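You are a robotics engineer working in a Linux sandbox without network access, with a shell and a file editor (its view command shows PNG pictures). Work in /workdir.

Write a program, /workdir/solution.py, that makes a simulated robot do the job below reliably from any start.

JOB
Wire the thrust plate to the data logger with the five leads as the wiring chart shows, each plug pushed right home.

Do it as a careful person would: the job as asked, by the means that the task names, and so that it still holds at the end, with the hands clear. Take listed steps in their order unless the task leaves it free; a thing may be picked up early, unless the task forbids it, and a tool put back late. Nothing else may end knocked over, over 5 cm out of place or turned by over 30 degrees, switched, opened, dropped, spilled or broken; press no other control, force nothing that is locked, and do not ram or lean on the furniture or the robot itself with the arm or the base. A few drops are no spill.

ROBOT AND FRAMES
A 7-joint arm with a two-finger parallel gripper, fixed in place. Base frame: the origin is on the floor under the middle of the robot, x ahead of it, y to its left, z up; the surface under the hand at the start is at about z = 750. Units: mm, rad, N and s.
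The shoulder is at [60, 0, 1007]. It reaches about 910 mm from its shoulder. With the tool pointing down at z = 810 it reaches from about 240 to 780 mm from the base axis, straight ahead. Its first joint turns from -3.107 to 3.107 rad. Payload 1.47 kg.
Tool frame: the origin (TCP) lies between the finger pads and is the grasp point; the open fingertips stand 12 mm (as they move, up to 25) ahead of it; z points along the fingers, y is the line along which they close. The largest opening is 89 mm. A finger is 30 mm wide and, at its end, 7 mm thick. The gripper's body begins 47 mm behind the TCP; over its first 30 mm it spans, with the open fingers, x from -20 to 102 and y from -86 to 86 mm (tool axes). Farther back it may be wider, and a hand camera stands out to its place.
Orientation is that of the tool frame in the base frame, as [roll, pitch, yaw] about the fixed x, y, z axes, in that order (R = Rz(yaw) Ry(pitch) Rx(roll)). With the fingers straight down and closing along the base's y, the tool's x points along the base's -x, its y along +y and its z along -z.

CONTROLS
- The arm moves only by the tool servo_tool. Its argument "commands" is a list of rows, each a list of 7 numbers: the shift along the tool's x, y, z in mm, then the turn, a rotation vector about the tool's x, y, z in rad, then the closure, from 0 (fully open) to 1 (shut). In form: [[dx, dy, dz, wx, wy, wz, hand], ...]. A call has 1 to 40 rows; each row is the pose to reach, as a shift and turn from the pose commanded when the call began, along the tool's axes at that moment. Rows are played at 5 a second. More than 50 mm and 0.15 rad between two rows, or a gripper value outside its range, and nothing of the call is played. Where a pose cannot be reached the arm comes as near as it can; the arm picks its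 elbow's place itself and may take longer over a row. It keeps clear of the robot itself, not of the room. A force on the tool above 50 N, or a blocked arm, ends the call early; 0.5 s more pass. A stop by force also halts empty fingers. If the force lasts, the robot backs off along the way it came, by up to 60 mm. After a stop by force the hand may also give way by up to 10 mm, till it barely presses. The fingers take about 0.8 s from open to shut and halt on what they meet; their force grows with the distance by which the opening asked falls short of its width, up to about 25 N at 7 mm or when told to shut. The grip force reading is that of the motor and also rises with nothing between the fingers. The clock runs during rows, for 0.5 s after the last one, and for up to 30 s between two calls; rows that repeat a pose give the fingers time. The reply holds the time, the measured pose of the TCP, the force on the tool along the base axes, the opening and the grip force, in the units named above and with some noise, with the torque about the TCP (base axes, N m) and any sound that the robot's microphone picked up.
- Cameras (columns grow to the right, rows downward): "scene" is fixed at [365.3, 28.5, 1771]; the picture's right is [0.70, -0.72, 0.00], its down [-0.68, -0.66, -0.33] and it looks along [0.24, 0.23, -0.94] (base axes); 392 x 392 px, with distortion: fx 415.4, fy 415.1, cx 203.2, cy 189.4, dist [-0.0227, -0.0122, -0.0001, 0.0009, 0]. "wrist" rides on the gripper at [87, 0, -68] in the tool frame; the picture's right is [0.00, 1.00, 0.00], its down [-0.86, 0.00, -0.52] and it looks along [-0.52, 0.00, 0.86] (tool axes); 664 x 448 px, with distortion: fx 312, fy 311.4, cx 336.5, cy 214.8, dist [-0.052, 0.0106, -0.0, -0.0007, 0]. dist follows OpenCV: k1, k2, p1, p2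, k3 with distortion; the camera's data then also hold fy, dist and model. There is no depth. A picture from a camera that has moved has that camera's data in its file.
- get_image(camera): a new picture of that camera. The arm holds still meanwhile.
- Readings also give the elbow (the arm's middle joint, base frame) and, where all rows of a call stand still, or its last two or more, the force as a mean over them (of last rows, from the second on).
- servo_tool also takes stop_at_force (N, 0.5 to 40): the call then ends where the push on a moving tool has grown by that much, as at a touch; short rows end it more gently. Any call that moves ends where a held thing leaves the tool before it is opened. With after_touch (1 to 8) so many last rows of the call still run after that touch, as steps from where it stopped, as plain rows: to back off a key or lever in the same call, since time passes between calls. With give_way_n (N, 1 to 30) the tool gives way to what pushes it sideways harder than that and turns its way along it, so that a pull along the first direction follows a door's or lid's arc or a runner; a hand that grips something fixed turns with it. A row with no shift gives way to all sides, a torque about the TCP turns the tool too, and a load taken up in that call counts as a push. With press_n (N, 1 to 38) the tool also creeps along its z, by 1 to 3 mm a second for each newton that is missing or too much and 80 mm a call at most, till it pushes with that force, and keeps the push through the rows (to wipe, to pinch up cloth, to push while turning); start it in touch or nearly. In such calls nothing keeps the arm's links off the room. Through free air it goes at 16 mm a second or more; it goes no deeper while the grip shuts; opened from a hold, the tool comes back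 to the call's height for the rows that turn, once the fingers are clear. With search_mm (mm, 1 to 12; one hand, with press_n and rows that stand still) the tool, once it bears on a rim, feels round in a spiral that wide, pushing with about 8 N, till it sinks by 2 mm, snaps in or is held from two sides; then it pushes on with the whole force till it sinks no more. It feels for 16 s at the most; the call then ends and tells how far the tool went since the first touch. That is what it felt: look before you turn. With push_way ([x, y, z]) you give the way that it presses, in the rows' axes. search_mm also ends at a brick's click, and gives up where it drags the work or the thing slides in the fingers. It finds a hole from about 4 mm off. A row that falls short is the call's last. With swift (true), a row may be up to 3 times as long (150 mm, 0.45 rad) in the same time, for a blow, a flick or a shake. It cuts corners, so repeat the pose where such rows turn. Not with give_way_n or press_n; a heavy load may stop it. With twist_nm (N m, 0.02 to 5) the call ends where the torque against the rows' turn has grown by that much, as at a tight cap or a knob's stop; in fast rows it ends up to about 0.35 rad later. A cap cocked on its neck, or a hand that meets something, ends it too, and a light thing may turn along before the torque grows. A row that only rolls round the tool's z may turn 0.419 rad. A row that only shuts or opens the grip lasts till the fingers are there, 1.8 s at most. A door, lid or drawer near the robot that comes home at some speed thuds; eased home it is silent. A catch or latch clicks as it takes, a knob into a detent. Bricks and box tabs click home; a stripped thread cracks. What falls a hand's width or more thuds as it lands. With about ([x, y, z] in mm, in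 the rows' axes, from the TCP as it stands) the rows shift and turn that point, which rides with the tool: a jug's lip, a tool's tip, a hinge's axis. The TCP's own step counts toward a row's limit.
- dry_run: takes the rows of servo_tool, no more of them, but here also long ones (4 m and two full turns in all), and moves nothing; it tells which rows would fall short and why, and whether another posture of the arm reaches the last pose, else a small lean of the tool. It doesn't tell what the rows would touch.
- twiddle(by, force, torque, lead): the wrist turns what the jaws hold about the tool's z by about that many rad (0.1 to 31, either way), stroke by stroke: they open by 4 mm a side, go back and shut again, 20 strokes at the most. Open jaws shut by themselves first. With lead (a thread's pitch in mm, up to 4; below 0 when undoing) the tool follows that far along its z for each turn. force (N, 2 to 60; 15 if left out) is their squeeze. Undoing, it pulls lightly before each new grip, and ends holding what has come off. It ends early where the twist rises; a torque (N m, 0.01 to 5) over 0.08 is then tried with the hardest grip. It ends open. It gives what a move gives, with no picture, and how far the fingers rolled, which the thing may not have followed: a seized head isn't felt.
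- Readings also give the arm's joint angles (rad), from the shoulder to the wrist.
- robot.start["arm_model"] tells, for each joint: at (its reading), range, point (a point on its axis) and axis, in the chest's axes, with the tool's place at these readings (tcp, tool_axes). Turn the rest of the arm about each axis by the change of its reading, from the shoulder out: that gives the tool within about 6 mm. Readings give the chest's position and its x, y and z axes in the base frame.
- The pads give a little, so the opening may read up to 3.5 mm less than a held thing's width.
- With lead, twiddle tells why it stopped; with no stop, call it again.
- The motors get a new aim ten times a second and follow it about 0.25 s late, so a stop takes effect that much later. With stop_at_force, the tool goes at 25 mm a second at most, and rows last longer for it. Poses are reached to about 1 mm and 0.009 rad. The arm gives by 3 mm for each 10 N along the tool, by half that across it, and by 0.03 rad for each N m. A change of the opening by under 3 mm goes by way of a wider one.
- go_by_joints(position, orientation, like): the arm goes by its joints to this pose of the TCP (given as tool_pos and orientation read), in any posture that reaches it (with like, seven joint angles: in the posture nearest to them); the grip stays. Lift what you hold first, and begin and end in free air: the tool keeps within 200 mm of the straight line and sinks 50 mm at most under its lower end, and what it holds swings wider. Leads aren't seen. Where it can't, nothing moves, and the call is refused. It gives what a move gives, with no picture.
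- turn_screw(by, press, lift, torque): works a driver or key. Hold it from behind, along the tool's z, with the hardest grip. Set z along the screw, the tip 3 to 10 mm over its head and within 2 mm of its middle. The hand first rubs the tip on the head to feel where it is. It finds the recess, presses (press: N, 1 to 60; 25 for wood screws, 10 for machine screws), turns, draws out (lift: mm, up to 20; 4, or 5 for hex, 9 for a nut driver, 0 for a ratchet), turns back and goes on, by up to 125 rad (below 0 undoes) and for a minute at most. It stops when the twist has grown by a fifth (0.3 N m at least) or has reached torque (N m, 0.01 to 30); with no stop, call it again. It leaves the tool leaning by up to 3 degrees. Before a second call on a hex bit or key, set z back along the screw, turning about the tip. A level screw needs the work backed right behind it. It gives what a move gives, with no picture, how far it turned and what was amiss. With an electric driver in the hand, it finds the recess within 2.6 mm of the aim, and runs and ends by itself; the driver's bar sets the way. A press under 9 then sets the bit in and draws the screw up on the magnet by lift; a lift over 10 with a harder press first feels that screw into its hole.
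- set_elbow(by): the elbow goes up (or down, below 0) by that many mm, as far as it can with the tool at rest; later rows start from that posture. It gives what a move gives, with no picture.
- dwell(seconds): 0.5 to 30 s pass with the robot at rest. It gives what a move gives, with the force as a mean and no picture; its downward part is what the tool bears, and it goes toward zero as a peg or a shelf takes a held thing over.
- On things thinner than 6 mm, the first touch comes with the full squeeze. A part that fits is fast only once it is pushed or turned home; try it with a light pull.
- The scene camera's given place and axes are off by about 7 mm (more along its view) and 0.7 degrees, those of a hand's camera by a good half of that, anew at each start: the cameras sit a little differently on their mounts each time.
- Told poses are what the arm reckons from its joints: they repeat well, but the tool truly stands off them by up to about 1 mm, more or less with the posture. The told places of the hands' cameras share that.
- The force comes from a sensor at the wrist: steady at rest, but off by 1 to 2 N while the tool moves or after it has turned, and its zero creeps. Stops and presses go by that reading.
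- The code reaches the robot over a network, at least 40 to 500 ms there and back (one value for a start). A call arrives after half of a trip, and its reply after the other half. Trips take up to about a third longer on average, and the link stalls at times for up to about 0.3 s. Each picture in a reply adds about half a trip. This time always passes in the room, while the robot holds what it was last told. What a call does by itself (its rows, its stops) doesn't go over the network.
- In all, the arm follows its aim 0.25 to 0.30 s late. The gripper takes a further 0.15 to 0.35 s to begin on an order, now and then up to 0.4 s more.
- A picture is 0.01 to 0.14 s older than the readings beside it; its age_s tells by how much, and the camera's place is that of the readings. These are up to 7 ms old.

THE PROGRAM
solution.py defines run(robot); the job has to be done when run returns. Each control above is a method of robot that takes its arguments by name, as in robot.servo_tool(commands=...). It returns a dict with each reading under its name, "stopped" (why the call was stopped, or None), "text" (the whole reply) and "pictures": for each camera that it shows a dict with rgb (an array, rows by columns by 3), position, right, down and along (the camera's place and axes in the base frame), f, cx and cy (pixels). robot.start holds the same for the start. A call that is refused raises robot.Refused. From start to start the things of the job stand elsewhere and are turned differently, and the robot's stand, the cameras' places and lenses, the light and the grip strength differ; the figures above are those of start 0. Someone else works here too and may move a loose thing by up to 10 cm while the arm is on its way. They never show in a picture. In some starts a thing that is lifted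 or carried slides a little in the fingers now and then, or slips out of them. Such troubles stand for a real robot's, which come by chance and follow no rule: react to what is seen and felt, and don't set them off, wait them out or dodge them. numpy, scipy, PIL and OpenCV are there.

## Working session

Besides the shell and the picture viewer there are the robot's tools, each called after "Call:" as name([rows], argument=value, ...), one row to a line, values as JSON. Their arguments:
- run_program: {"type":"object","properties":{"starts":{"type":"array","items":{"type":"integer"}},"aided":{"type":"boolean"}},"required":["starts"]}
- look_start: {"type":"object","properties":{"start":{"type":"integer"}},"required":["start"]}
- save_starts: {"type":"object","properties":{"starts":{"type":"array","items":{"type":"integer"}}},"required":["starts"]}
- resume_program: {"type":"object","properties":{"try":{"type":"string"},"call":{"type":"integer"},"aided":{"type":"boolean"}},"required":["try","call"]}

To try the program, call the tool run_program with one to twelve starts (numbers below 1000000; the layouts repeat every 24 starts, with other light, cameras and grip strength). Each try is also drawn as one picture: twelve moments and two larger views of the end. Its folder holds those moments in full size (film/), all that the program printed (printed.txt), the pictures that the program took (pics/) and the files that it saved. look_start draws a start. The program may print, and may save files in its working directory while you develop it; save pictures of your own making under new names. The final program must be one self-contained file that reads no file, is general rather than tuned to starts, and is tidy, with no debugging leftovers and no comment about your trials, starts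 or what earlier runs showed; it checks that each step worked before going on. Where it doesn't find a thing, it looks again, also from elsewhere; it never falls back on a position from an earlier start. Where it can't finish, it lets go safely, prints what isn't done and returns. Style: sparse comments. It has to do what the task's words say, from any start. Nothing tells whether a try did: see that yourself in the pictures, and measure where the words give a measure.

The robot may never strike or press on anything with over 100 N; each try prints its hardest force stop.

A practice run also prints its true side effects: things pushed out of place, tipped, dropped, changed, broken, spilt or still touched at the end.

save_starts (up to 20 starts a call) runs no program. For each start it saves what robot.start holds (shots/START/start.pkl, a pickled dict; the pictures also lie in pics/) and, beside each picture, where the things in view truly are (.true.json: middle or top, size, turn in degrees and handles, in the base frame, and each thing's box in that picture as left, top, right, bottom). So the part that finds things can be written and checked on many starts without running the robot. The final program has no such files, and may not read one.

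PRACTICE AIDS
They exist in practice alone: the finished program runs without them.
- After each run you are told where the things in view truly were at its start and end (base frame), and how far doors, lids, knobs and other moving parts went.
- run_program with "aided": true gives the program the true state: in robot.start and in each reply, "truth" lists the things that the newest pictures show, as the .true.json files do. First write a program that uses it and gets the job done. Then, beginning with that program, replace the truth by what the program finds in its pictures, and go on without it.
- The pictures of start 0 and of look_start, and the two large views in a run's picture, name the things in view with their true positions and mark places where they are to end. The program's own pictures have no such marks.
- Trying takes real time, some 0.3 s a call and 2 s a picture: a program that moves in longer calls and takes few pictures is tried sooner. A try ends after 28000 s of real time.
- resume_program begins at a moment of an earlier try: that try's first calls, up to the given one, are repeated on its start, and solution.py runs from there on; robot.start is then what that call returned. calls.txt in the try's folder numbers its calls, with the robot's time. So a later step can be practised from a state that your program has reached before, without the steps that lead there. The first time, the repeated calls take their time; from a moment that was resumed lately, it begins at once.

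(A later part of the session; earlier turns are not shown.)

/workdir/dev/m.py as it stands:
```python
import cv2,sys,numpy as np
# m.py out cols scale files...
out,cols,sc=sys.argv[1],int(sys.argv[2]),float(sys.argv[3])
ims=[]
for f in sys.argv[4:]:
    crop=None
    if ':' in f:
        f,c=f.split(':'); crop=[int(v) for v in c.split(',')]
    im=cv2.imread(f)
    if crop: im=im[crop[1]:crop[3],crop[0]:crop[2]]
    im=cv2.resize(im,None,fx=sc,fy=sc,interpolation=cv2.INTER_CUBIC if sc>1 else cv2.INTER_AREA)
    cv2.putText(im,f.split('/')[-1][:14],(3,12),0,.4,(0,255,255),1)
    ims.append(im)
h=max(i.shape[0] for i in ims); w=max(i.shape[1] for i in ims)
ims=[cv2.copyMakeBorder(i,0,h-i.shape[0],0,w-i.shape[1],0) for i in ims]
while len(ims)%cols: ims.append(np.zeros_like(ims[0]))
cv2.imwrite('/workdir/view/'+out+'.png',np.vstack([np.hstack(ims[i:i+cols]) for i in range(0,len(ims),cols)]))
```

Call:
run_program(starts=[0,1,2,3,4,5,6,7,8,9,10,11], aided=true)

```text
start 0: the program ran to its end; ended at 28 s after 16 calls; force stops 0; side effects: none; picture: runs/004_start0/film.png
truly, at the start (base frame, mm): white lead middle [596.0, 149.0, 753.0]; white plug middle [604.0, 342.0, 757.0], turned 177.0 degrees; white plug middle [587.0, -44.0, 757.0], turned -2.0 degrees; red lead middle [581.0, 129.0, 753.0]; red plug middle [594.0, 423.0, 757.0], turned 175.0 degrees; red plug middle [570.0, -165.0, 757.0], turned -2.0 degrees; green lead middle [523.0, 130.0, 754.0]; green plug middle [475.0, 355.0, 758.0], turned -157.0 degrees; green plug middle [523.0, -103.0, 757.0], turned 0.0 degrees; blue lead middle [506.0, 223.0, 753.0]; blue plug middle [547.0, 513.0, 757.0], turned 176.0 degrees; blue plug middle [469.0, -68.0, 757.0], turned -8.0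 degrees; yellow lead middle [422.0, 206.0, 753.0]; yellow plug middle [415.0, 441.0, 757.0], turned -178.0 degrees; yellow plug middle [430.0, -28.0, 757.0], turned 2.0 degrees; mug middle [690.0, -370.0, 972.0], turned -120.0 degrees
truly, at the end (base frame, mm): white lead middle [596.0, 149.0, 753.0]; white plug middle [604.0, 342.0, 757.0], turned 177.0 degrees; white plug middle [587.0, -44.0, 757.0], turned -2.0 degrees; red lead middle [581.0, 129.0, 753.0]; red plug middle [594.0, 423.0, 757.0], turned 175.0 degrees; red plug middle [570.0, -165.0, 757.0], turned -2.0 degrees; green lead middle [523.0, 130.0, 754.0]; green plug middle [475.0, 355.0, 758.0], turned -157.0 degrees; green plug middle [523.0, -103.0, 757.0], turned 0.0 degrees; blue lead middle [506.0, 223.0, 753.0]; blue plug middle [547.0, 513.0, 757.0], turned 176.0 degrees; blue plug middle [469.0, -68.0, 757.0], turned -8.0 degrees; yellow lead middle [422.0, 206.0, 753.0]; yellow plug middle [415.0, 441.0, 757.0], turned -178.0 degrees; yellow plug middle [430.0, -28.0, 757.0], turned 2.0 degrees
6.9 [419.7, 230.1, 1119.8] [3.14, 0.005, 3.138] [0.393, -0.166, 0.157, 1.78, 0.024, 1.522, -2.59] None
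9.7 [439.9, 350.4, 930.0] [3.14, 0.4, 3.142] [0.492, 0.038, 0.34, 2.204, -0.492, 0.682, -1.96] None
12.5 [439.5, 99.4, 929.5] [3.14, 0.403, 3.14] [0.902, -0.539, -0.623, 2.688, -0.75, 0.632, -2.293] None
15.2 [459.7, 330.2, 929.6] [3.14, 0.302, 2.238] [1.082, 0.232, -0.297, 1.89, -0.264, 1.08, -1.316] None
17.9 [440.2, 229.7, 1000.2] [2.543, 0.0, 1.571] [0.963, -0.412, -0.283, 2.501, -0.785, 0.696, -0.365] None
20.7 [430.4, 230.5, 1100.4] [-3.138, -0.551, -0.003] [0.264, -0.518, 0.356, 2.302, -0.173, 0.88, 0.7] None
23.8 [430.4, 449.8, 999.5] [3.141, -0.55, -0.002] [1.567, 0.188, -0.585, 1.888, -0.482, 0.846, 1.286] None
26.8 [430.1, 19.5, 999.8] [-3.138, -0.55, 0.0] [1.014, -1.1, -0.78, 2.704, -1.089, 1.028, 0.846] None

start 1: the program ran to its end; ended at 24 s after 16 calls; force stops 0; side effects: none; picture: runs/004_start1/film.png
truly, at the start (base frame, mm): white lead middle [546.0, 305.0, 753.0]; white plug middle [499.0, 485.0, 758.0], turned -154.0 degrees; white plug middle [546.0, 114.0, 757.0], turned -2.0 degrees; red lead middle [512.0, 281.0, 753.0]; red plug middle [532.0, 575.0, 757.0], turned 172.0 degrees; red plug middle [511.0, -14.0, 757.0], turned -2.0 degrees; green lead middle [463.0, 304.0, 753.0]; green plug middle [473.0, 538.0, 757.0], turned 177.0 degrees; green plug middle [452.0, 70.0, 757.0], turned -3.0 degrees; blue lead middle [379.0, 228.0, 753.0]; blue plug middle [350.0, 518.0, 757.0], turned -170.0 degrees; blue plug middle [365.0, -65.0, 757.0], turned -6.0 degrees; yellow lead middle [409.0, 371.0, 753.0]; yellow plug middle [432.0, 603.0, 757.0], turned 174.0 degrees; yellow plug middle [434.0, 144.0, 757.0], turned 17.0 degrees; mug middle [640.0, -270.0, 972.0], turned -120.0 degrees
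truly, at the end (base frame, mm): white lead middle [546.0, 305.0, 753.0]; white plug middle [499.0, 485.0, 758.0], turned -154.0 degrees; white plug middle [546.0, 114.0, 757.0], turned -2.0 degrees; red lead middle [512.0, 281.0, 753.0]; red plug middle [532.0, 575.0, 757.0], turned 172.0 degrees; red plug middle [511.0, -14.0, 757.0], turned -2.0 degrees; green lead middle [463.0, 304.0, 753.0]; green plug middle [473.0, 538.0, 757.0], turned 177.0 degrees; green plug middle [452.0, 70.0, 757.0], turned -3.0 degrees; blue lead middle [379.0, 228.0, 753.0]; blue plug middle [350.0, 518.0, 757.0], turned -170.0 degrees; blue plug middle [365.0, -65.0, 757.0], turned -6.0 degrees; yellow lead middle [409.0, 371.0, 753.0]; yellow plug middle [432.0, 603.0, 757.0], turned 174.0 degrees; yellow plug middle [434.0, 144.0, 757.0], turned 17.0 degrees; mug middle [640.0, -270.0, 972.0], turned -120.0 degrees
6.5 [420.2, 229.8, 1119.6] [3.14, -0.003, -3.138] [0.45, -0.157, 0.105, 1.772, 0.019, 1.529, -2.594] None
8.7 [440.0, 350.1, 930.2] [3.141, 0.4, 3.138] [0.545, 0.038, 0.288, 2.203, -0.49, 0.684, -1.958] None
11.0 [439.7, 100.2, 929.4] [-3.14, 0.403, -3.14] [0.909, -0.538, -0.627, 2.686, -0.756, 0.634, -2.29] None
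13.4 [460.1, 330.5, 930.4] [3.14, 0.304, 2.239] [1.089, 0.232, -0.304, 1.888, -0.265, 1.082, -1.316] None
15.8 [439.5, 229.7, 1000.6] [2.538, 0.002, 1.571] [0.932, -0.41, -0.251, 2.505, -0.78, 0.689, -0.367] None
18.3 [430.2, 230.2, 1100.6] [3.14, -0.555, -0.003] [0.262, -0.52, 0.358, 2.302, -0.178, 0.88, 0.703] None
21.0 [430.6, 449.9, 1000.2] [3.14, -0.551, -0.005] [1.557, 0.188, -0.572, 1.885, -0.487, 0.852, 1.293] None
23.8 [429.9, 19.7, 999.7] [-3.14, -0.548, -0.005] [1.028, -1.108, -0.784, 2.702, -1.1, 1.044, 0.86] None

start 2: the program ran to its end; ended at 25 s after 16 calls; force stops 0; side effects: none; picture: runs/004_start2/film.png
truly, at the start (base frame, mm): white lead middle [602.0, 190.0, 753.0]; white plug middle [600.0, 382.0, 757.0], turned -179.0 degrees; white plug middle [605.0, -3.0, 757.0], turned 1.0 degrees; red lead middle [565.0, 250.0, 753.0]; red plug middle [585.0, 544.0, 757.0], turned 176.0 degrees; red plug middle [546.0, -43.0, 757.0], turned -4.0 degrees; green lead middle [517.0, 252.0, 753.0]; green plug middle [509.0, 485.0, 757.0], turned 172.0 degrees; green plug middle [509.0, 18.0, 757.0], turned -5.0 degrees; blue lead middle [526.0, 331.0, 753.0]; blue plug middle [569.0, 617.0, 757.0], turned 174.0 degrees; blue plug middle [472.0, 47.0, 757.0], turned -7.0 degrees; yellow lead middle [399.0, 268.0, 753.0]; yellow plug middle [397.0, 503.0, 757.0], turned -180.0 degrees; yellow plug middle [401.0, 34.0, 757.0], turned 0.0 degrees
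truly, at the end (base frame, mm): white lead middle [602.0, 190.0, 753.0]; white plug middle [600.0, 382.0, 757.0], turned -179.0 degrees; white plug middle [605.0, -3.0, 757.0], turned 1.0 degrees; red lead middle [565.0, 250.0, 753.0]; red plug middle [585.0, 544.0, 757.0], turned 176.0 degrees; red plug middle [546.0, -43.0, 757.0], turned -4.0 degrees; green lead middle [517.0, 252.0, 753.0]; green plug middle [509.0, 485.0, 757.0], turned 172.0 degrees; green plug middle [509.0, 18.0, 757.0], turned -5.0 degrees; blue lead middle [526.0, 331.0, 753.0]; blue plug middle [569.0, 617.0, 757.0], turned 174.0 degrees; blue plug middle [472.0, 47.0, 757.0], turned -7.0 degrees; yellow lead middle [399.0, 268.0, 753.0]; yellow plug middle [397.0, 503.0, 757.0], turned -180.0 degrees; yellow plug middle [401.0, 34.0, 757.0], turned 0.0 degrees
1.6 [420.3, 230.0, 1119.7] [3.14, 0.0, 3.14] [0.496, -0.159, 0.065, 1.775, 0.012, 1.525, -2.581] None
4.7 [439.9, 350.9, 930.1] [-3.14, 0.401, 3.138] [0.59, 0.042, 0.243, 2.199, -0.492, 0.688, -1.957] None
7.6 [439.6, 99.7, 929.7] [-3.14, 0.403, -3.14] [0.906, -0.536, -0.625, 2.686, -0.752, 0.634, -2.295] None
10.5 [459.7, 330.1, 929.8] [-3.138, 0.299, 2.241] [1.084, 0.234, -0.302, 1.885, -0.257, 1.086, -1.325] None
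13.7 [439.8, 229.4, 1000.5] [2.536, -0.004, 1.571] [0.929, -0.412, -0.253, 2.508, -0.78, 0.682, -0.365] None
17.0 [430.2, 229.8, 1099.8] [-3.142, -0.546, -0.002] [0.262, -0.517, 0.356, 2.299, -0.171, 0.885, 0.696] None
20.6 [429.6, 450.1, 999.8] [3.141, -0.552, 0.002] [1.569, 0.185, -0.583, 1.892, -0.487, 0.843, 1.288] None
23.9 [429.9, 19.8, 999.6] [-3.142, -0.546, 0.002] [1.009, -1.091, -0.775, 2.702, -1.082, 1.025, 0.843] None

start 3: the program ran to its end; ended at 24 s after 16 calls; force stops 0; side effects: none; picture: runs/004_start3/film.png
truly, at the start (base frame, mm): white lead middle [444.0, 178.0, 756.0]; white plug middle [480.0, 347.0, 757.0], turned -37.0 degrees; white plug middle [513.0, 5.0, 757.0], turned -146.0 degrees; red lead middle [492.0, 181.0, 753.0]; red plug middle [498.0, 475.0, 757.0], turned 179.0 degrees; red plug middle [491.0, -113.0, 757.0], turned 1.0 degrees; green lead middle [316.0, 91.0, 754.0]; green plug middle [307.0, 325.0, 758.0], turned 179.0 degrees; green plug middle [326.0, -143.0, 757.0], turned 1.0 degrees; blue lead middle [389.0, 195.0, 753.0]; blue plug middle [384.0, 489.0, 757.0], turned -179.0 degrees; blue plug middle [395.0, -100.0, 757.0], turned 1.0 degrees; yellow lead middle [324.0, 227.0, 754.0]; yellow plug middle [348.0, 458.0, 757.0], turned 176.0 degrees; yellow plug middle [328.0, -3.0, 758.0], turned 9.0 degrees
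truly, at the end (base frame, mm): white lead middle [444.0, 178.0, 756.0]; white plug middle [480.0, 347.0, 757.0], turned -37.0 degrees; white plug middle [513.0, 5.0, 757.0], turned -146.0 degrees; red lead middle [492.0, 181.0, 753.0]; red plug middle [498.0, 475.0, 757.0], turned 179.0 degrees; red plug middle [491.0, -113.0, 757.0], turned 1.0 degrees; green lead middle [316.0, 91.0, 754.0]; green plug middle [307.0, 325.0, 758.0], turned 179.0 degrees; blue lead middle [389.0, 195.0, 753.0]; blue plug middle [384.0, 489.0, 757.0], turned -179.0 degrees; blue plug middle [395.0, -100.0, 757.0], turned 1.0 degrees; yellow lead middle [324.0, 227.0, 754.0]; yellow plug middle [348.0, 458.0, 757.0], turned 176.0 degrees; yellow plug middle [328.0, -3.0, 758.0], turned 9.0 degrees; mug middle [590.0, -370.0, 972.0], turned -120.0 degrees
1.4 [420.2, 230.2, 1119.9] [-3.141, 0.002, 3.14] [0.49, -0.159, 0.07, 1.775, 0.01, 1.524, -2.581] None
4.0 [439.9, 350.1, 929.6] [-3.14, 0.4, -3.139] [0.583, 0.038, 0.248, 2.203, -0.489, 0.684, -1.963] None
6.7 [439.4, 99.6, 929.9] [-3.138, 0.4, -3.141] [0.908, -0.538, -0.625, 2.683, -0.749, 0.641, -2.293] None
10.3 [460.0, 330.0, 929.7] [3.142, 0.298, 2.243] [1.084, 0.232, -0.302, 1.888, -0.26, 1.08, -1.325] None
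13.8 [440.3, 230.9, 1000.3] [2.546, 0.002, 1.571] [0.935, -0.405, -0.255, 2.498, -0.764, 0.693, -0.379] None
16.7 [430.5, 229.9, 1099.6] [-3.138, -0.55, -0.002] [0.267, -0.518, 0.351, 2.304, -0.175, 0.876, 0.696] None
19.9 [430.6, 450.8, 1000.1] [-3.141, -0.552, 0.0] [1.567, 0.188, -0.585, 1.887, -0.482, 0.845, 1.285] None
23.0 [429.7, 19.9, 999.6] [3.14, -0.552, 0.002] [1.009, -1.094, -0.775, 2.707, -1.091, 1.023, 0.85] None

start 4: the program ran to its end; ended at 23 s after 16 calls; force stops 0; side effects: none; picture: runs/004_start4/film.png
truly, at the start (base frame, mm): white lead middle [548.0, 227.0, 754.0]; white plug middle [517.0, 414.0, 757.0], turned -162.0 degrees; white plug middle [550.0, 35.0, 757.0], turned 0.0 degrees; red lead middle [544.0, 315.0, 753.0]; red plug middle [587.0, 606.0, 757.0], turned 171.0 degrees; red plug middle [479.0, 27.0, 757.0], turned -16.0 degrees; green lead middle [479.0, 310.0, 753.0]; green plug middle [502.0, 542.0, 757.0], turned 176.0 degrees; green plug middle [458.0, 77.0, 757.0], turned -6.0 degrees; blue lead middle [495.0, 250.0, 753.0]; blue plug middle [455.0, 541.0, 757.0], turned -177.0 degrees; blue plug middle [540.0, -41.0, 757.0], turned 4.0 degrees; yellow lead middle [371.0, 204.0, 753.0]; yellow plug middle [353.0, 438.0, 757.0], turned -175.0 degrees; yellow plug middle [390.0, -30.0, 757.0], turned 5.0 degrees
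truly, at the end (base frame, mm): white lead middle [548.0, 227.0, 754.0]; white plug middle [517.0, 414.0, 757.0], turned -162.0 degrees; white plug middle [550.0, 35.0, 757.0], turned 0.0 degrees; red lead middle [544.0, 315.0, 753.0]; red plug middle [587.0, 606.0, 757.0], turned 171.0 degrees; red plug middle [479.0, 27.0, 757.0], turned -16.0 degrees; green lead middle [479.0, 310.0, 753.0]; green plug middle [502.0, 542.0, 757.0], turned 176.0 degrees; green plug middle [458.0, 77.0, 757.0], turned -6.0 degrees; blue lead middle [495.0, 250.0, 753.0]; blue plug middle [455.0, 541.0, 757.0], turned -177.0 degrees; blue plug middle [540.0, -41.0, 757.0], turned 4.0 degrees; yellow lead middle [371.0, 204.0, 753.0]; yellow plug middle [353.0, 438.0, 757.0], turned -175.0 degrees; yellow plug middle [390.0, -30.0, 757.0], turned 5.0 degrees; mug middle [640.0, -320.0, 972.0], turned -120.0 degrees
1.7 [420.2, 230.5, 1120.5] [-3.138, 0.0, -3.138] [0.482, -0.157, 0.08, 1.77, 0.01, 1.529, -2.585] None
4.0 [439.9, 350.0, 930.3] [-3.135, 0.398, -3.138] [0.576, 0.042, 0.258, 2.196, -0.489, 0.695, -1.963] None
6.4 [439.4, 99.7, 929.5] [-3.138, 0.401, 3.141] [0.904, -0.538, -0.623, 2.686, -0.752, 0.635, -2.292] None
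9.6 [460.2, 329.3, 929.6] [-3.14, 0.298, 2.243] [1.082, 0.23, -0.3, 1.892, -0.26, 1.08, -1.326] None
12.7 [440.4, 230.0, 999.5] [2.543, 0.002, 1.569] [0.967, -0.408, -0.284, 2.499, -0.791, 0.698, -0.358] None
15.2 [429.9, 230.5, 1100.7] [-3.141, -0.548, -0.002] [0.26, -0.518, 0.358, 2.299, -0.171, 0.885, 0.696] None
18.8 [430.1, 449.7, 1000.2] [3.142, -0.55, 0.002] [1.574, 0.185, -0.59, 1.892, -0.482, 0.845, 1.285] None
22.3 [430.2, 20.2, 1000.4] [-3.138, -0.552, 0.002] [1.012, -1.098, -0.777, 2.704, -1.089, 1.025, 0.846] None

start 5: the program ran to its end; ended at 27 s after 16 calls; force stops 0; side effects: none; picture: runs/004_start5/film.png
truly, at the start (base frame, mm): white lead middle [478.0, 376.0, 753.0]; white plug middle [490.0, 569.0, 757.0], turned 177.0 degrees; white plug middle [467.0, 184.0, 757.0], turned -3.0 degrees; red lead middle [458.0, 349.0, 753.0]; red plug middle [467.0, 643.0, 757.0], turned 178.0 degrees; red plug middle [449.0, 55.0, 757.0], turned -2.0 degrees; green lead middle [415.0, 341.0, 753.0]; green plug middle [416.0, 575.0, 757.0], turned 180.0 degrees; green plug middle [415.0, 106.0, 757.0], turned 0.0 degrees; blue lead middle [341.0, 307.0, 753.0]; blue plug middle [370.0, 600.0, 757.0], turned 174.0 degrees; blue plug middle [312.0, 14.0, 757.0], turned -6.0 degrees; yellow lead middle [297.0, 329.0, 753.0]; yellow plug middle [297.0, 563.0, 757.0], turned 180.0 degrees; yellow plug middle [297.0, 94.0, 757.0], turned 0.0 degrees; mug middle [590.0, -220.0, 972.0], turned -120.0 degrees
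truly, at the end (base frame, mm): white lead middle [478.0, 376.0, 753.0]; white plug middle [490.0, 569.0, 757.0], turned 177.0 degrees; white plug middle [467.0, 184.0, 757.0], turned -3.0 degrees; red lead middle [458.0, 349.0, 753.0]; red plug middle [467.0, 643.0, 757.0], turned 178.0 degrees; red plug middle [449.0, 55.0, 757.0], turned -2.0 degrees; green lead middle [415.0, 341.0, 753.0]; green plug middle [416.0, 575.0, 757.0], turned 180.0 degrees; green plug middle [415.0, 106.0, 757.0], turned 0.0 degrees; blue lead middle [341.0, 307.0, 753.0]; blue plug middle [370.0, 600.0, 757.0], turned 174.0 degrees; blue plug middle [312.0, 14.0, 757.0], turned -6.0 degrees; yellow lead middle [297.0, 329.0, 753.0]; yellow plug middle [297.0, 563.0, 757.0], turned 180.0 degrees; yellow plug middle [297.0, 94.0, 757.0], turned 0.0 degrees; mug middle [590.0, -220.0, 972.0], turned -120.0 degrees
6.5 [420.6, 230.3, 1119.7] [3.138, -0.004, -3.138] [0.478, -0.157, 0.079, 1.772, 0.016, 1.527, -2.588] None
8.8 [440.2, 349.7, 929.7] [-3.135, 0.401, 3.14] [0.572, 0.042, 0.262, 2.199, -0.497, 0.691, -1.951] None
11.3 [439.9, 99.9, 930.0] [3.14, 0.396, -3.14] [0.908, -0.538, -0.627, 2.683, -0.74, 0.637, -2.306] None
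14.7 [460.3, 328.5, 929.8] [3.14, 0.304, 2.243] [1.08, 0.229, -0.298, 1.894, -0.267, 1.079, -1.321] None
18.0 [440.6, 230.2, 1000.8] [2.539, -0.002, 1.569] [0.963, -0.41, -0.283, 2.499, -0.791, 0.696, -0.358] None
20.6 [430.5, 230.4, 1100.0] [-3.138, -0.553, -0.005] [0.265, -0.518, 0.354, 2.302, -0.176, 0.876, 0.703] None
23.5 [430.3, 450.5, 1000.5] [-3.138, -0.552, -0.007] [1.567, 0.188, -0.585, 1.888, -0.483, 0.846, 1.292] None
26.4 [430.6, 20.5, 999.8] [3.14, -0.55, -0.001] [1.009, -1.084, -0.773, 2.702, -1.084, 1.019, 0.852] None

start 6: the program ran to its end; ended at 19 s after 16 calls; force stops 0; side effects: none; picture: runs/004_start6/film.png
truly, at the start (base frame, mm): white lead middle [594.0, 118.0, 753.0]; white plug middle [585.0, 310.0, 757.0], turned -177.0 degrees; white plug middle [604.0, -75.0, 757.0], turned 3.0 degrees; red lead middle [548.0, 190.0, 753.0]; red plug middle [549.0, 484.0, 757.0], turned 180.0 degrees; red plug middle [548.0, -105.0, 757.0], turned 0.0 degrees; green lead middle [517.0, 143.0, 753.0]; green plug middle [525.0, 377.0, 757.0], turned 178.0 degrees; green plug middle [509.0, -91.0, 757.0], turned -2.0 degrees; blue lead middle [463.0, 176.0, 753.0]; blue plug middle [466.0, 470.0, 757.0], turned 179.0 degrees; blue plug middle [460.0, -119.0, 757.0], turned -1.0 degrees; yellow lead middle [423.0, 229.0, 753.0]; yellow plug middle [414.0, 464.0, 757.0], turned -178.0 degrees; yellow plug middle [433.0, -5.0, 757.0], turned 2.0 degrees
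truly, at the end (base frame, mm): white lead middle [594.0, 118.0, 753.0]; white plug middle [585.0, 310.0, 757.0], turned -177.0 degrees; white plug middle [604.0, -75.0, 757.0], turned 3.0 degrees; red lead middle [548.0, 190.0, 753.0]; red plug middle [549.0, 484.0, 757.0], turned 180.0 degrees; red plug middle [548.0, -105.0, 757.0], turned 0.0 degrees; green lead middle [517.0, 143.0, 753.0]; green plug middle [525.0, 377.0, 757.0], turned 178.0 degrees; green plug middle [509.0, -91.0, 757.0], turned -2.0 degrees; blue lead middle [463.0, 176.0, 753.0]; blue plug middle [466.0, 470.0, 757.0], turned 179.0 degrees; blue plug middle [460.0, -119.0, 757.0], turned -1.0 degrees; yellow lead middle [423.0, 229.0, 753.0]; yellow plug middle [414.0, 464.0, 757.0], turned -178.0 degrees; yellow plug middle [433.0, -5.0, 757.0], turned 2.0 degrees
2.2 [420.3, 230.0, 1120.0] [3.141, -0.002, -3.14] [0.482, -0.157, 0.077, 1.772, 0.012, 1.527, -2.587] None
4.2 [439.6, 350.0, 930.2] [-3.136, 0.398, 3.14] [0.576, 0.04, 0.258, 2.197, -0.489, 0.693, -1.96] None
6.1 [439.7, 99.8, 929.7] [-3.141, 0.4, -3.136] [0.906, -0.538, -0.627, 2.684, -0.747, 0.634, -2.302] None
9.0 [460.3, 330.1, 929.8] [-3.14, 0.302, 2.243] [1.084, 0.236, -0.3, 1.885, -0.262, 1.086, -1.323] None
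11.8 [439.8, 230.8, 999.5] [2.543, 0.005, 1.572] [0.939, -0.405, -0.258, 2.501, -0.777, 0.691, -0.37] None
14.0 [429.9, 230.0, 1100.4] [3.138, -0.552, 0.0] [0.265, -0.518, 0.356, 2.3, -0.178, 0.883, 0.7] None
16.6 [430.1, 450.7, 1000.0] [-3.142, -0.55, -0.002] [1.55, 0.188, -0.565, 1.887, -0.487, 0.848, 1.29] None
19.0 [430.2, 20.2, 999.7] [-3.141, -0.553, -0.005] [1.002, -1.086, -0.771, 2.707, -1.086, 1.014, 0.852] None

start 7: the program ran to its end; ended at 25 s after 16 calls; force stops 0; side effects: none; picture: runs/004_start7/film.png
truly, at the start (base frame, mm): white lead middle [590.0, 219.0, 753.0]; white plug middle [605.0, 411.0, 757.0], turned 175.0 degrees; white plug middle [582.0, 27.0, 757.0], turned 1.0 degrees; red lead middle [560.0, 249.0, 753.0]; red plug middle [551.0, 544.0, 757.0], turned -178.0 degrees; red plug middle [571.0, -45.0, 757.0], turned 3.0 degrees; green lead middle [517.0, 173.0, 753.0]; green plug middle [520.0, 408.0, 757.0], turned 176.0 degrees; green plug middle [524.0, -61.0, 757.0], turned 2.0 degrees; blue lead middle [490.0, 230.0, 753.0]; blue plug middle [504.0, 525.0, 757.0], turned 177.0 degrees; blue plug middle [476.0, -64.0, 757.0], turned -3.0 degrees; yellow lead middle [438.0, 212.0, 753.0]; yellow plug middle [437.0, 446.0, 757.0], turned -180.0 degrees; yellow plug middle [438.0, -23.0, 757.0], turned 0.0 degrees; mug middle [690.0, -320.0, 972.0], turned -120.0 degrees
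truly, at the end (base frame, mm): white lead middle [590.0, 219.0, 753.0]; white plug middle [605.0, 411.0, 757.0], turned 175.0 degrees; white plug middle [582.0, 27.0, 757.0], turned 1.0 degrees; red lead middle [560.0, 249.0, 753.0]; red plug middle [551.0, 544.0, 757.0], turned -178.0 degrees; red plug middle [571.0, -45.0, 757.0], turned 3.0 degrees; green lead middle [517.0, 173.0, 753.0]; green plug middle [520.0, 408.0, 757.0], turned 176.0 degrees; green plug middle [524.0, -61.0, 757.0], turned 2.0 degrees; blue lead middle [490.0, 230.0, 753.0]; blue plug middle [504.0, 525.0, 757.0], turned 177.0 degrees; blue plug middle [476.0, -64.0, 757.0], turned -3.0 degrees; yellow lead middle [438.0, 212.0, 753.0]; yellow plug middle [437.0, 446.0, 757.0], turned -180.0 degrees; yellow plug middle [438.0, -23.0, 757.0], turned 0.0 degrees; mug middle [690.0, -320.0, 972.0], turned -120.0 degrees
6.7 [419.9, 230.2, 1119.8] [-3.142, 0.002, -3.14] [0.478, -0.161, 0.082, 1.777, 0.012, 1.524, -2.583] None
8.8 [439.8, 350.3, 929.8] [3.142, 0.398, 3.14] [0.571, 0.04, 0.262, 2.201, -0.489, 0.684, -1.962] None
11.1 [439.8, 100.1, 929.7] [-3.141, 0.399, -3.138] [0.908, -0.538, -0.628, 2.684, -0.747, 0.635, -2.302] None
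14.1 [460.1, 329.1, 930.2] [-3.14, 0.3, 2.243] [1.084, 0.23, -0.302, 1.89, -0.26, 1.084, -1.325] None
17.1 [439.9, 229.9, 1000.4] [2.545, 0.005, 1.569] [0.937, -0.407, -0.257, 2.499, -0.77, 0.696, -0.374] None
19.4 [429.9, 229.4, 1100.1] [-3.135, -0.551, -0.003] [0.269, -0.522, 0.349, 2.307, -0.173, 0.874, 0.696] None
22.0 [430.6, 450.8, 1000.2] [-3.141, -0.55, -0.004] [1.559, 0.192, -0.574, 1.883, -0.482, 0.852, 1.288] None
24.5 [429.3, 19.4, 999.6] [-3.136, -0.548, -0.004] [1.005, -1.094, -0.777, 2.704, -1.082, 1.023, 0.843] None

start 8: the program ran to its end; ended at 21 s after 16 calls; force stops 0; side effects: none; picture: runs/004_start8/film.png
truly, at the start (base frame, mm): white lead middle [547.0, 207.0, 753.0]; white plug middle [571.0, 399.0, 757.0], turned 168.0 degrees; white plug middle [540.0, 15.0, 757.0], turned -1.0 degrees; red lead middle [526.0, 275.0, 753.0]; red plug middle [553.0, 568.0, 757.0], turned 175.0 degrees; red plug middle [500.0, -19.0, 757.0], turned -5.0 degrees; green lead middle [443.0, 270.0, 754.0]; green plug middle [370.0, 486.0, 758.0], turned -150.0 degrees; green plug middle [461.0, 37.0, 757.0], turned 0.0 degrees; blue lead middle [443.0, 314.0, 753.0]; blue plug middle [464.0, 608.0, 757.0], turned 176.0 degrees; blue plug middle [426.0, 20.0, 757.0], turned -4.0 degrees; yellow lead middle [385.0, 355.0, 753.0]; yellow plug middle [381.0, 590.0, 757.0], turned -179.0 degrees; yellow plug middle [388.0, 121.0, 757.0], turned 1.0 degrees; mug middle [640.0, -270.0, 972.0], turned -120.0 degrees
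truly, at the end (base frame, mm): white lead middle [547.0, 207.0, 753.0]; white plug middle [571.0, 399.0, 757.0], turned 168.0 degrees; white plug middle [540.0, 15.0, 757.0], turned -1.0 degrees; red lead middle [526.0, 275.0, 753.0]; red plug middle [553.0, 568.0, 757.0], turned 175.0 degrees; red plug middle [500.0, -19.0, 757.0], turned -5.0 degrees; green lead middle [443.0, 270.0, 754.0]; green plug middle [370.0, 486.0, 758.0], turned -150.0 degrees; green plug middle [461.0, 37.0, 757.0], turned 0.0 degrees; blue lead middle [443.0, 314.0, 753.0]; blue plug middle [464.0, 608.0, 757.0], turned 176.0 degrees; blue plug middle [426.0, 20.0, 757.0], turned -4.0 degrees; yellow lead middle [385.0, 355.0, 753.0]; yellow plug middle [381.0, 590.0, 757.0], turned -179.0 degrees; yellow plug middle [388.0, 121.0, 757.0], turned 1.0 degrees; mug middle [640.0, -270.0, 972.0], turned -120.0 degrees
1.8 [420.1, 231.3, 1120.0] [-3.136, 0.0, 3.14] [0.48, -0.155, 0.084, 1.77, 0.009, 1.529, -2.578] None
4.0 [439.8, 350.4, 930.3] [-3.14, 0.4, 3.138] [0.576, 0.04, 0.258, 2.199, -0.49, 0.691, -1.957] None
6.2 [439.5, 99.7, 929.4] [-3.14, 0.398, -3.142] [0.908, -0.536, -0.627, 2.683, -0.745, 0.639, -2.299] None
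9.3 [460.4, 330.0, 929.8] [-3.14, 0.3, 2.246] [1.084, 0.234, -0.302, 1.887, -0.26, 1.082, -1.328] None
12.4 [440.3, 230.6, 1000.0] [2.538, 0.002, 1.576] [0.927, -0.407, -0.248, 2.505, -0.778, 0.682, -0.37] None
14.8 [430.6, 230.4, 1100.5] [-3.135, -0.55, -0.003] [0.267, -0.518, 0.351, 2.302, -0.171, 0.876, 0.695] None
17.5 [430.5, 450.6, 1000.4] [3.142, -0.548, 0.0] [1.562, 0.19, -0.579, 1.885, -0.478, 0.848, 1.281] None
20.1 [430.0, 20.0, 1000.1] [-3.136, -0.548, -0.003] [1.005, -1.091, -0.775, 2.704, -1.079, 1.019, 0.845] None

start 9: the program ran to its end; ended at 19 s after 16 calls; force stops 0; side effects: none; picture: runs/004_start9/film.png
truly, at the start (base frame, mm): white lead middle [522.0, 265.0, 753.0]; white plug middle [518.0, 458.0, 757.0], turned -179.0 degrees; white plug middle [526.0, 73.0, 757.0], turned 1.0 degrees; red lead middle [555.0, 228.0, 753.0]; red plug middle [554.0, 522.0, 757.0], turned -180.0 degrees; red plug middle [557.0, -67.0, 757.0], turned 0.0 degrees; green lead middle [490.0, 229.0, 753.0]; green plug middle [459.0, 462.0, 757.0], turned -172.0 degrees; green plug middle [521.0, -3.0, 757.0], turned 8.0 degrees; blue lead middle [425.0, 288.0, 753.0]; blue plug middle [407.0, 566.0, 757.0], turned -167.0 degrees; blue plug middle [427.0, 8.0, 758.0], turned 15.0 degrees; yellow lead middle [418.0, 143.0, 754.0]; yellow plug middle [390.0, 372.0, 757.0], turned -167.0 degrees; yellow plug middle [419.0, -90.0, 757.0], turned 2.0 degrees
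truly, at the end (base frame, mm): white lead middle [522.0, 265.0, 753.0]; white plug middle [518.0, 458.0, 757.0], turned -179.0 degrees; white plug middle [526.0, 73.0, 757.0], turned 1.0 degrees; red lead middle [555.0, 228.0, 753.0]; red plug middle [554.0, 522.0, 757.0], turned -180.0 degrees; red plug middle [557.0, -67.0, 757.0], turned 0.0 degrees; green lead middle [490.0, 229.0, 753.0]; green plug middle [459.0, 462.0, 757.0], turned -172.0 degrees; green plug middle [521.0, -3.0, 757.0], turned 8.0 degrees; blue lead middle [425.0, 288.0, 753.0]; blue plug middle [407.0, 566.0, 757.0], turned -167.0 degrees; blue plug middle [427.0, 8.0, 758.0], turned 15.0 degrees; yellow lead middle [418.0, 143.0, 754.0]; yellow plug middle [390.0, 372.0, 757.0], turned -167.0 degrees; yellow plug middle [419.0, -90.0, 757.0], turned 2.0 degrees; mug middle [640.0, -320.0, 972.0], turned -120.0 degrees
2.2 [418.9, 230.2, 1119.7] [-3.141, 0.0, 3.14] [0.494, -0.162, 0.068, 1.777, 0.01, 1.525, -2.58] None
4.2 [439.4, 350.7, 930.5] [3.141, 0.398, 3.14] [0.586, 0.038, 0.248, 2.201, -0.487, 0.688, -1.96] None
6.9 [440.1, 100.7, 929.8] [3.14, 0.403, 3.14] [0.904, -0.536, -0.623, 2.686, -0.749, 0.63, -2.293] None
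9.7 [460.4, 329.4, 929.8] [3.14, 0.299, 2.238] [1.084, 0.232, -0.302, 1.89, -0.26, 1.08, -1.321] None
12.4 [440.5, 230.2, 1000.0] [2.538, 0.002, 1.572] [0.967, -0.41, -0.284, 2.501, -0.796, 0.695, -0.354] None
14.5 [430.1, 230.7, 1100.2] [-3.137, -0.548, -0.005] [0.264, -0.517, 0.356, 2.3, -0.171, 0.881, 0.7] None
16.9 [430.3, 450.1, 1000.2] [3.14, -0.552, -0.003] [1.562, 0.188, -0.578, 1.887, -0.487, 0.85, 1.292] None
19.2 [430.3, 20.1, 1000.0] [3.141, -0.551, 0.0] [1.007, -1.091, -0.775, 2.704, -1.086, 1.019, 0.846] None

start 10: the program ran to its end; ended at 24 s after 16 calls; force stops 0; side effects: none; picture: runs/004_start10/film.png
truly, at the start (base frame, mm): white lead middle [522.0, 221.0, 753.0]; white plug middle [523.0, 414.0, 757.0], turned -180.0 degrees; white plug middle [519.0, 29.0, 757.0], turned -1.0 degrees; red lead middle [537.0, 234.0, 753.0]; red plug middle [525.0, 528.0, 757.0], turned -176.0 degrees; red plug middle [547.0, -60.0, 757.0], turned 2.0 degrees; green lead middle [466.0, 273.0, 753.0]; green plug middle [462.0, 508.0, 757.0], turned -179.0 degrees; green plug middle [469.0, 39.0, 757.0], turned 1.0 degrees; blue lead middle [430.0, 261.0, 753.0]; blue plug middle [414.0, 555.0, 757.0], turned -177.0 degrees; blue plug middle [445.0, -33.0, 757.0], turned 3.0 degrees; yellow lead middle [394.0, 198.0, 753.0]; yellow plug middle [395.0, 432.0, 757.0], turned 180.0 degrees; yellow plug middle [393.0, -37.0, 757.0], turned 0.0 degrees
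truly, at the end (base frame, mm): white lead middle [522.0, 221.0, 753.0]; white plug middle [523.0, 414.0, 757.0], turned -180.0 degrees; white plug middle [519.0, 29.0, 757.0], turned -1.0 degrees; red lead middle [537.0, 234.0, 753.0]; red plug middle [525.0, 528.0, 757.0], turned -176.0 degrees; red plug middle [547.0, -60.0, 757.0], turned 2.0 degrees; green lead middle [466.0, 273.0, 753.0]; green plug middle [462.0, 508.0, 757.0], turned -179.0 degrees; green plug middle [469.0, 39.0, 757.0], turned 1.0 degrees; blue lead middle [430.0, 261.0, 753.0]; blue plug middle [414.0, 555.0, 757.0], turned -177.0 degrees; blue plug middle [445.0, -33.0, 757.0], turned 3.0 degrees; yellow lead middle [394.0, 198.0, 753.0]; yellow plug middle [395.0, 432.0, 757.0], turned 180.0 degrees; yellow plug middle [393.0, -37.0, 757.0], turned 0.0 degrees; mug middle [640.0, -320.0, 972.0], turned -120.0 degrees
1.8 [420.5, 230.5, 1120.1] [-3.141, 0.0, -3.14] [0.489, -0.157, 0.072, 1.772, 0.01, 1.527, -2.585] None
4.3 [439.6, 350.5, 930.4] [3.14, 0.4, -3.141] [0.581, 0.037, 0.251, 2.204, -0.487, 0.682, -1.963] None
6.9 [439.8, 99.9, 929.3] [3.14, 0.405, -3.14] [0.902, -0.538, -0.625, 2.688, -0.754, 0.628, -2.293] None
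10.2 [460.6, 329.3, 930.0] [-3.138, 0.302, 2.243] [1.08, 0.234, -0.298, 1.885, -0.262, 1.087, -1.326] None
13.5 [439.6, 230.1, 1000.1] [2.546, 0.0, 1.571] [0.969, -0.412, -0.286, 2.499, -0.782, 0.702, -0.367] None
16.1 [430.3, 230.4, 1099.9] [-3.142, -0.551, -0.003] [0.264, -0.517, 0.358, 2.3, -0.176, 0.881, 0.702] None
19.9 [429.7, 449.3, 1000.0] [-3.141, -0.552, 0.0] [1.56, 0.183, -0.576, 1.894, -0.489, 0.846, 1.29] None
23.5 [430.0, 19.6, 1000.3] [3.14, -0.55, -0.002] [1.016, -1.096, -0.777, 2.702, -1.091, 1.031, 0.852] None

start 11: the program ran to its end; ended at 20 s after 16 calls; force stops 0; side effects: none; picture: runs/004_start11/film.png
truly, at the start (base frame, mm): white lead middle [589.0, 182.0, 753.0]; white plug middle [580.0, 375.0, 757.0], turned -177.0 degrees; white plug middle [597.0, -10.0, 757.0], turned 2.0 degrees; red lead middle [532.0, 278.0, 753.0]; red plug middle [504.0, 571.0, 757.0], turned -179.0 degrees; red plug middle [560.0, -15.0, 757.0], turned 4.0 degrees; green lead middle [527.0, 292.0, 754.0]; green plug middle [575.0, 516.0, 757.0], turned 179.0 degrees; green plug middle [490.0, 67.0, 757.0], turned 1.0 degrees; blue lead middle [458.0, 257.0, 753.0]; blue plug middle [453.0, 551.0, 757.0], turned -179.0 degrees; blue plug middle [463.0, -38.0, 757.0], turned 1.0 degrees; yellow lead middle [424.0, 301.0, 753.0]; yellow plug middle [419.0, 536.0, 757.0], turned -179.0 degrees; yellow plug middle [430.0, 67.0, 757.0], turned 1.0 degrees
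truly, at the end (base frame, mm): white lead middle [589.0, 182.0, 753.0]; white plug middle [580.0, 375.0, 757.0], turned -177.0 degrees; white plug middle [597.0, -10.0, 757.0], turned 2.0 degrees; red lead middle [532.0, 278.0, 753.0]; red plug middle [504.0, 571.0, 757.0], turned -179.0 degrees; red plug middle [560.0, -15.0, 757.0], turned 4.0 degrees; green lead middle [527.0, 292.0, 754.0]; green plug middle [575.0, 516.0, 757.0], turned 179.0 degrees; green plug middle [490.0, 67.0, 757.0], turned 1.0 degrees; blue lead middle [458.0, 257.0, 753.0]; blue plug middle [453.0, 551.0, 757.0], turned -179.0 degrees; blue plug middle [463.0, -38.0, 757.0], turned 1.0 degrees; yellow lead middle [424.0, 301.0, 753.0]; yellow plug middle [419.0, 536.0, 757.0], turned -179.0 degrees; yellow plug middle [430.0, 67.0, 757.0], turned 1.0 degrees; mug middle [690.0, -320.0, 972.0], turned -120.0 degrees
1.8 [420.4, 230.5, 1119.9] [-3.142, 0.0, -3.14] [0.478, -0.157, 0.08, 1.772, 0.012, 1.527, -2.585] None
4.5 [439.9, 349.6, 929.9] [3.142, 0.405, 3.142] [-0.045, 0.058, 0.885, 2.203, -0.546, 0.695, -1.922] None
7.0 [439.9, 100.4, 930.0] [3.14, 0.4, -3.14] [0.908, -0.536, -0.627, 2.683, -0.744, 0.634, -2.302] None
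9.8 [460.5, 328.8, 930.1] [-3.14, 0.3, 2.237] [1.08, 0.232, -0.3, 1.888, -0.26, 1.084, -1.323] None
12.6 [440.6, 230.0, 1000.1] [2.539, 0.003, 1.576] [0.965, -0.41, -0.284, 2.501, -0.792, 0.695, -0.363] None
14.7 [430.2, 230.8, 1100.3] [-3.14, -0.547, 0.0] [0.267, -0.515, 0.353, 2.297, -0.173, 0.883, 0.695] None
17.1 [430.1, 450.2, 1000.1] [3.14, -0.545, 0.006] [1.553, 0.187, -0.571, 1.887, -0.478, 0.848, 1.278] None
19.4 [429.9, 20.2, 999.4] [3.138, -0.553, -0.002] [1.007, -1.089, -0.773, 2.707, -1.091, 1.021, 0.853] None
```

```bash
cd /workdir; ls runs/004_start3/pics | tr '\n' ' '; python3 dev/m.py a 3 0.9 $(ls runs/004_start3/pics/*wrist.png)
```

```text
000_scene.json 000_scene.png 000_wrist.json 000_wrist.png 002_wrist.json 002_wrist.png 004_wrist.json 004_wrist.png 007_wrist.json 007_wrist.png 009_wrist.json 009_wrist.png 012_wrist.json 012_wrist.png 014_wrist.json 014_wrist.png 017_wrist.json 017_wrist.png 019_wrist.json 019_wrist.png 
```

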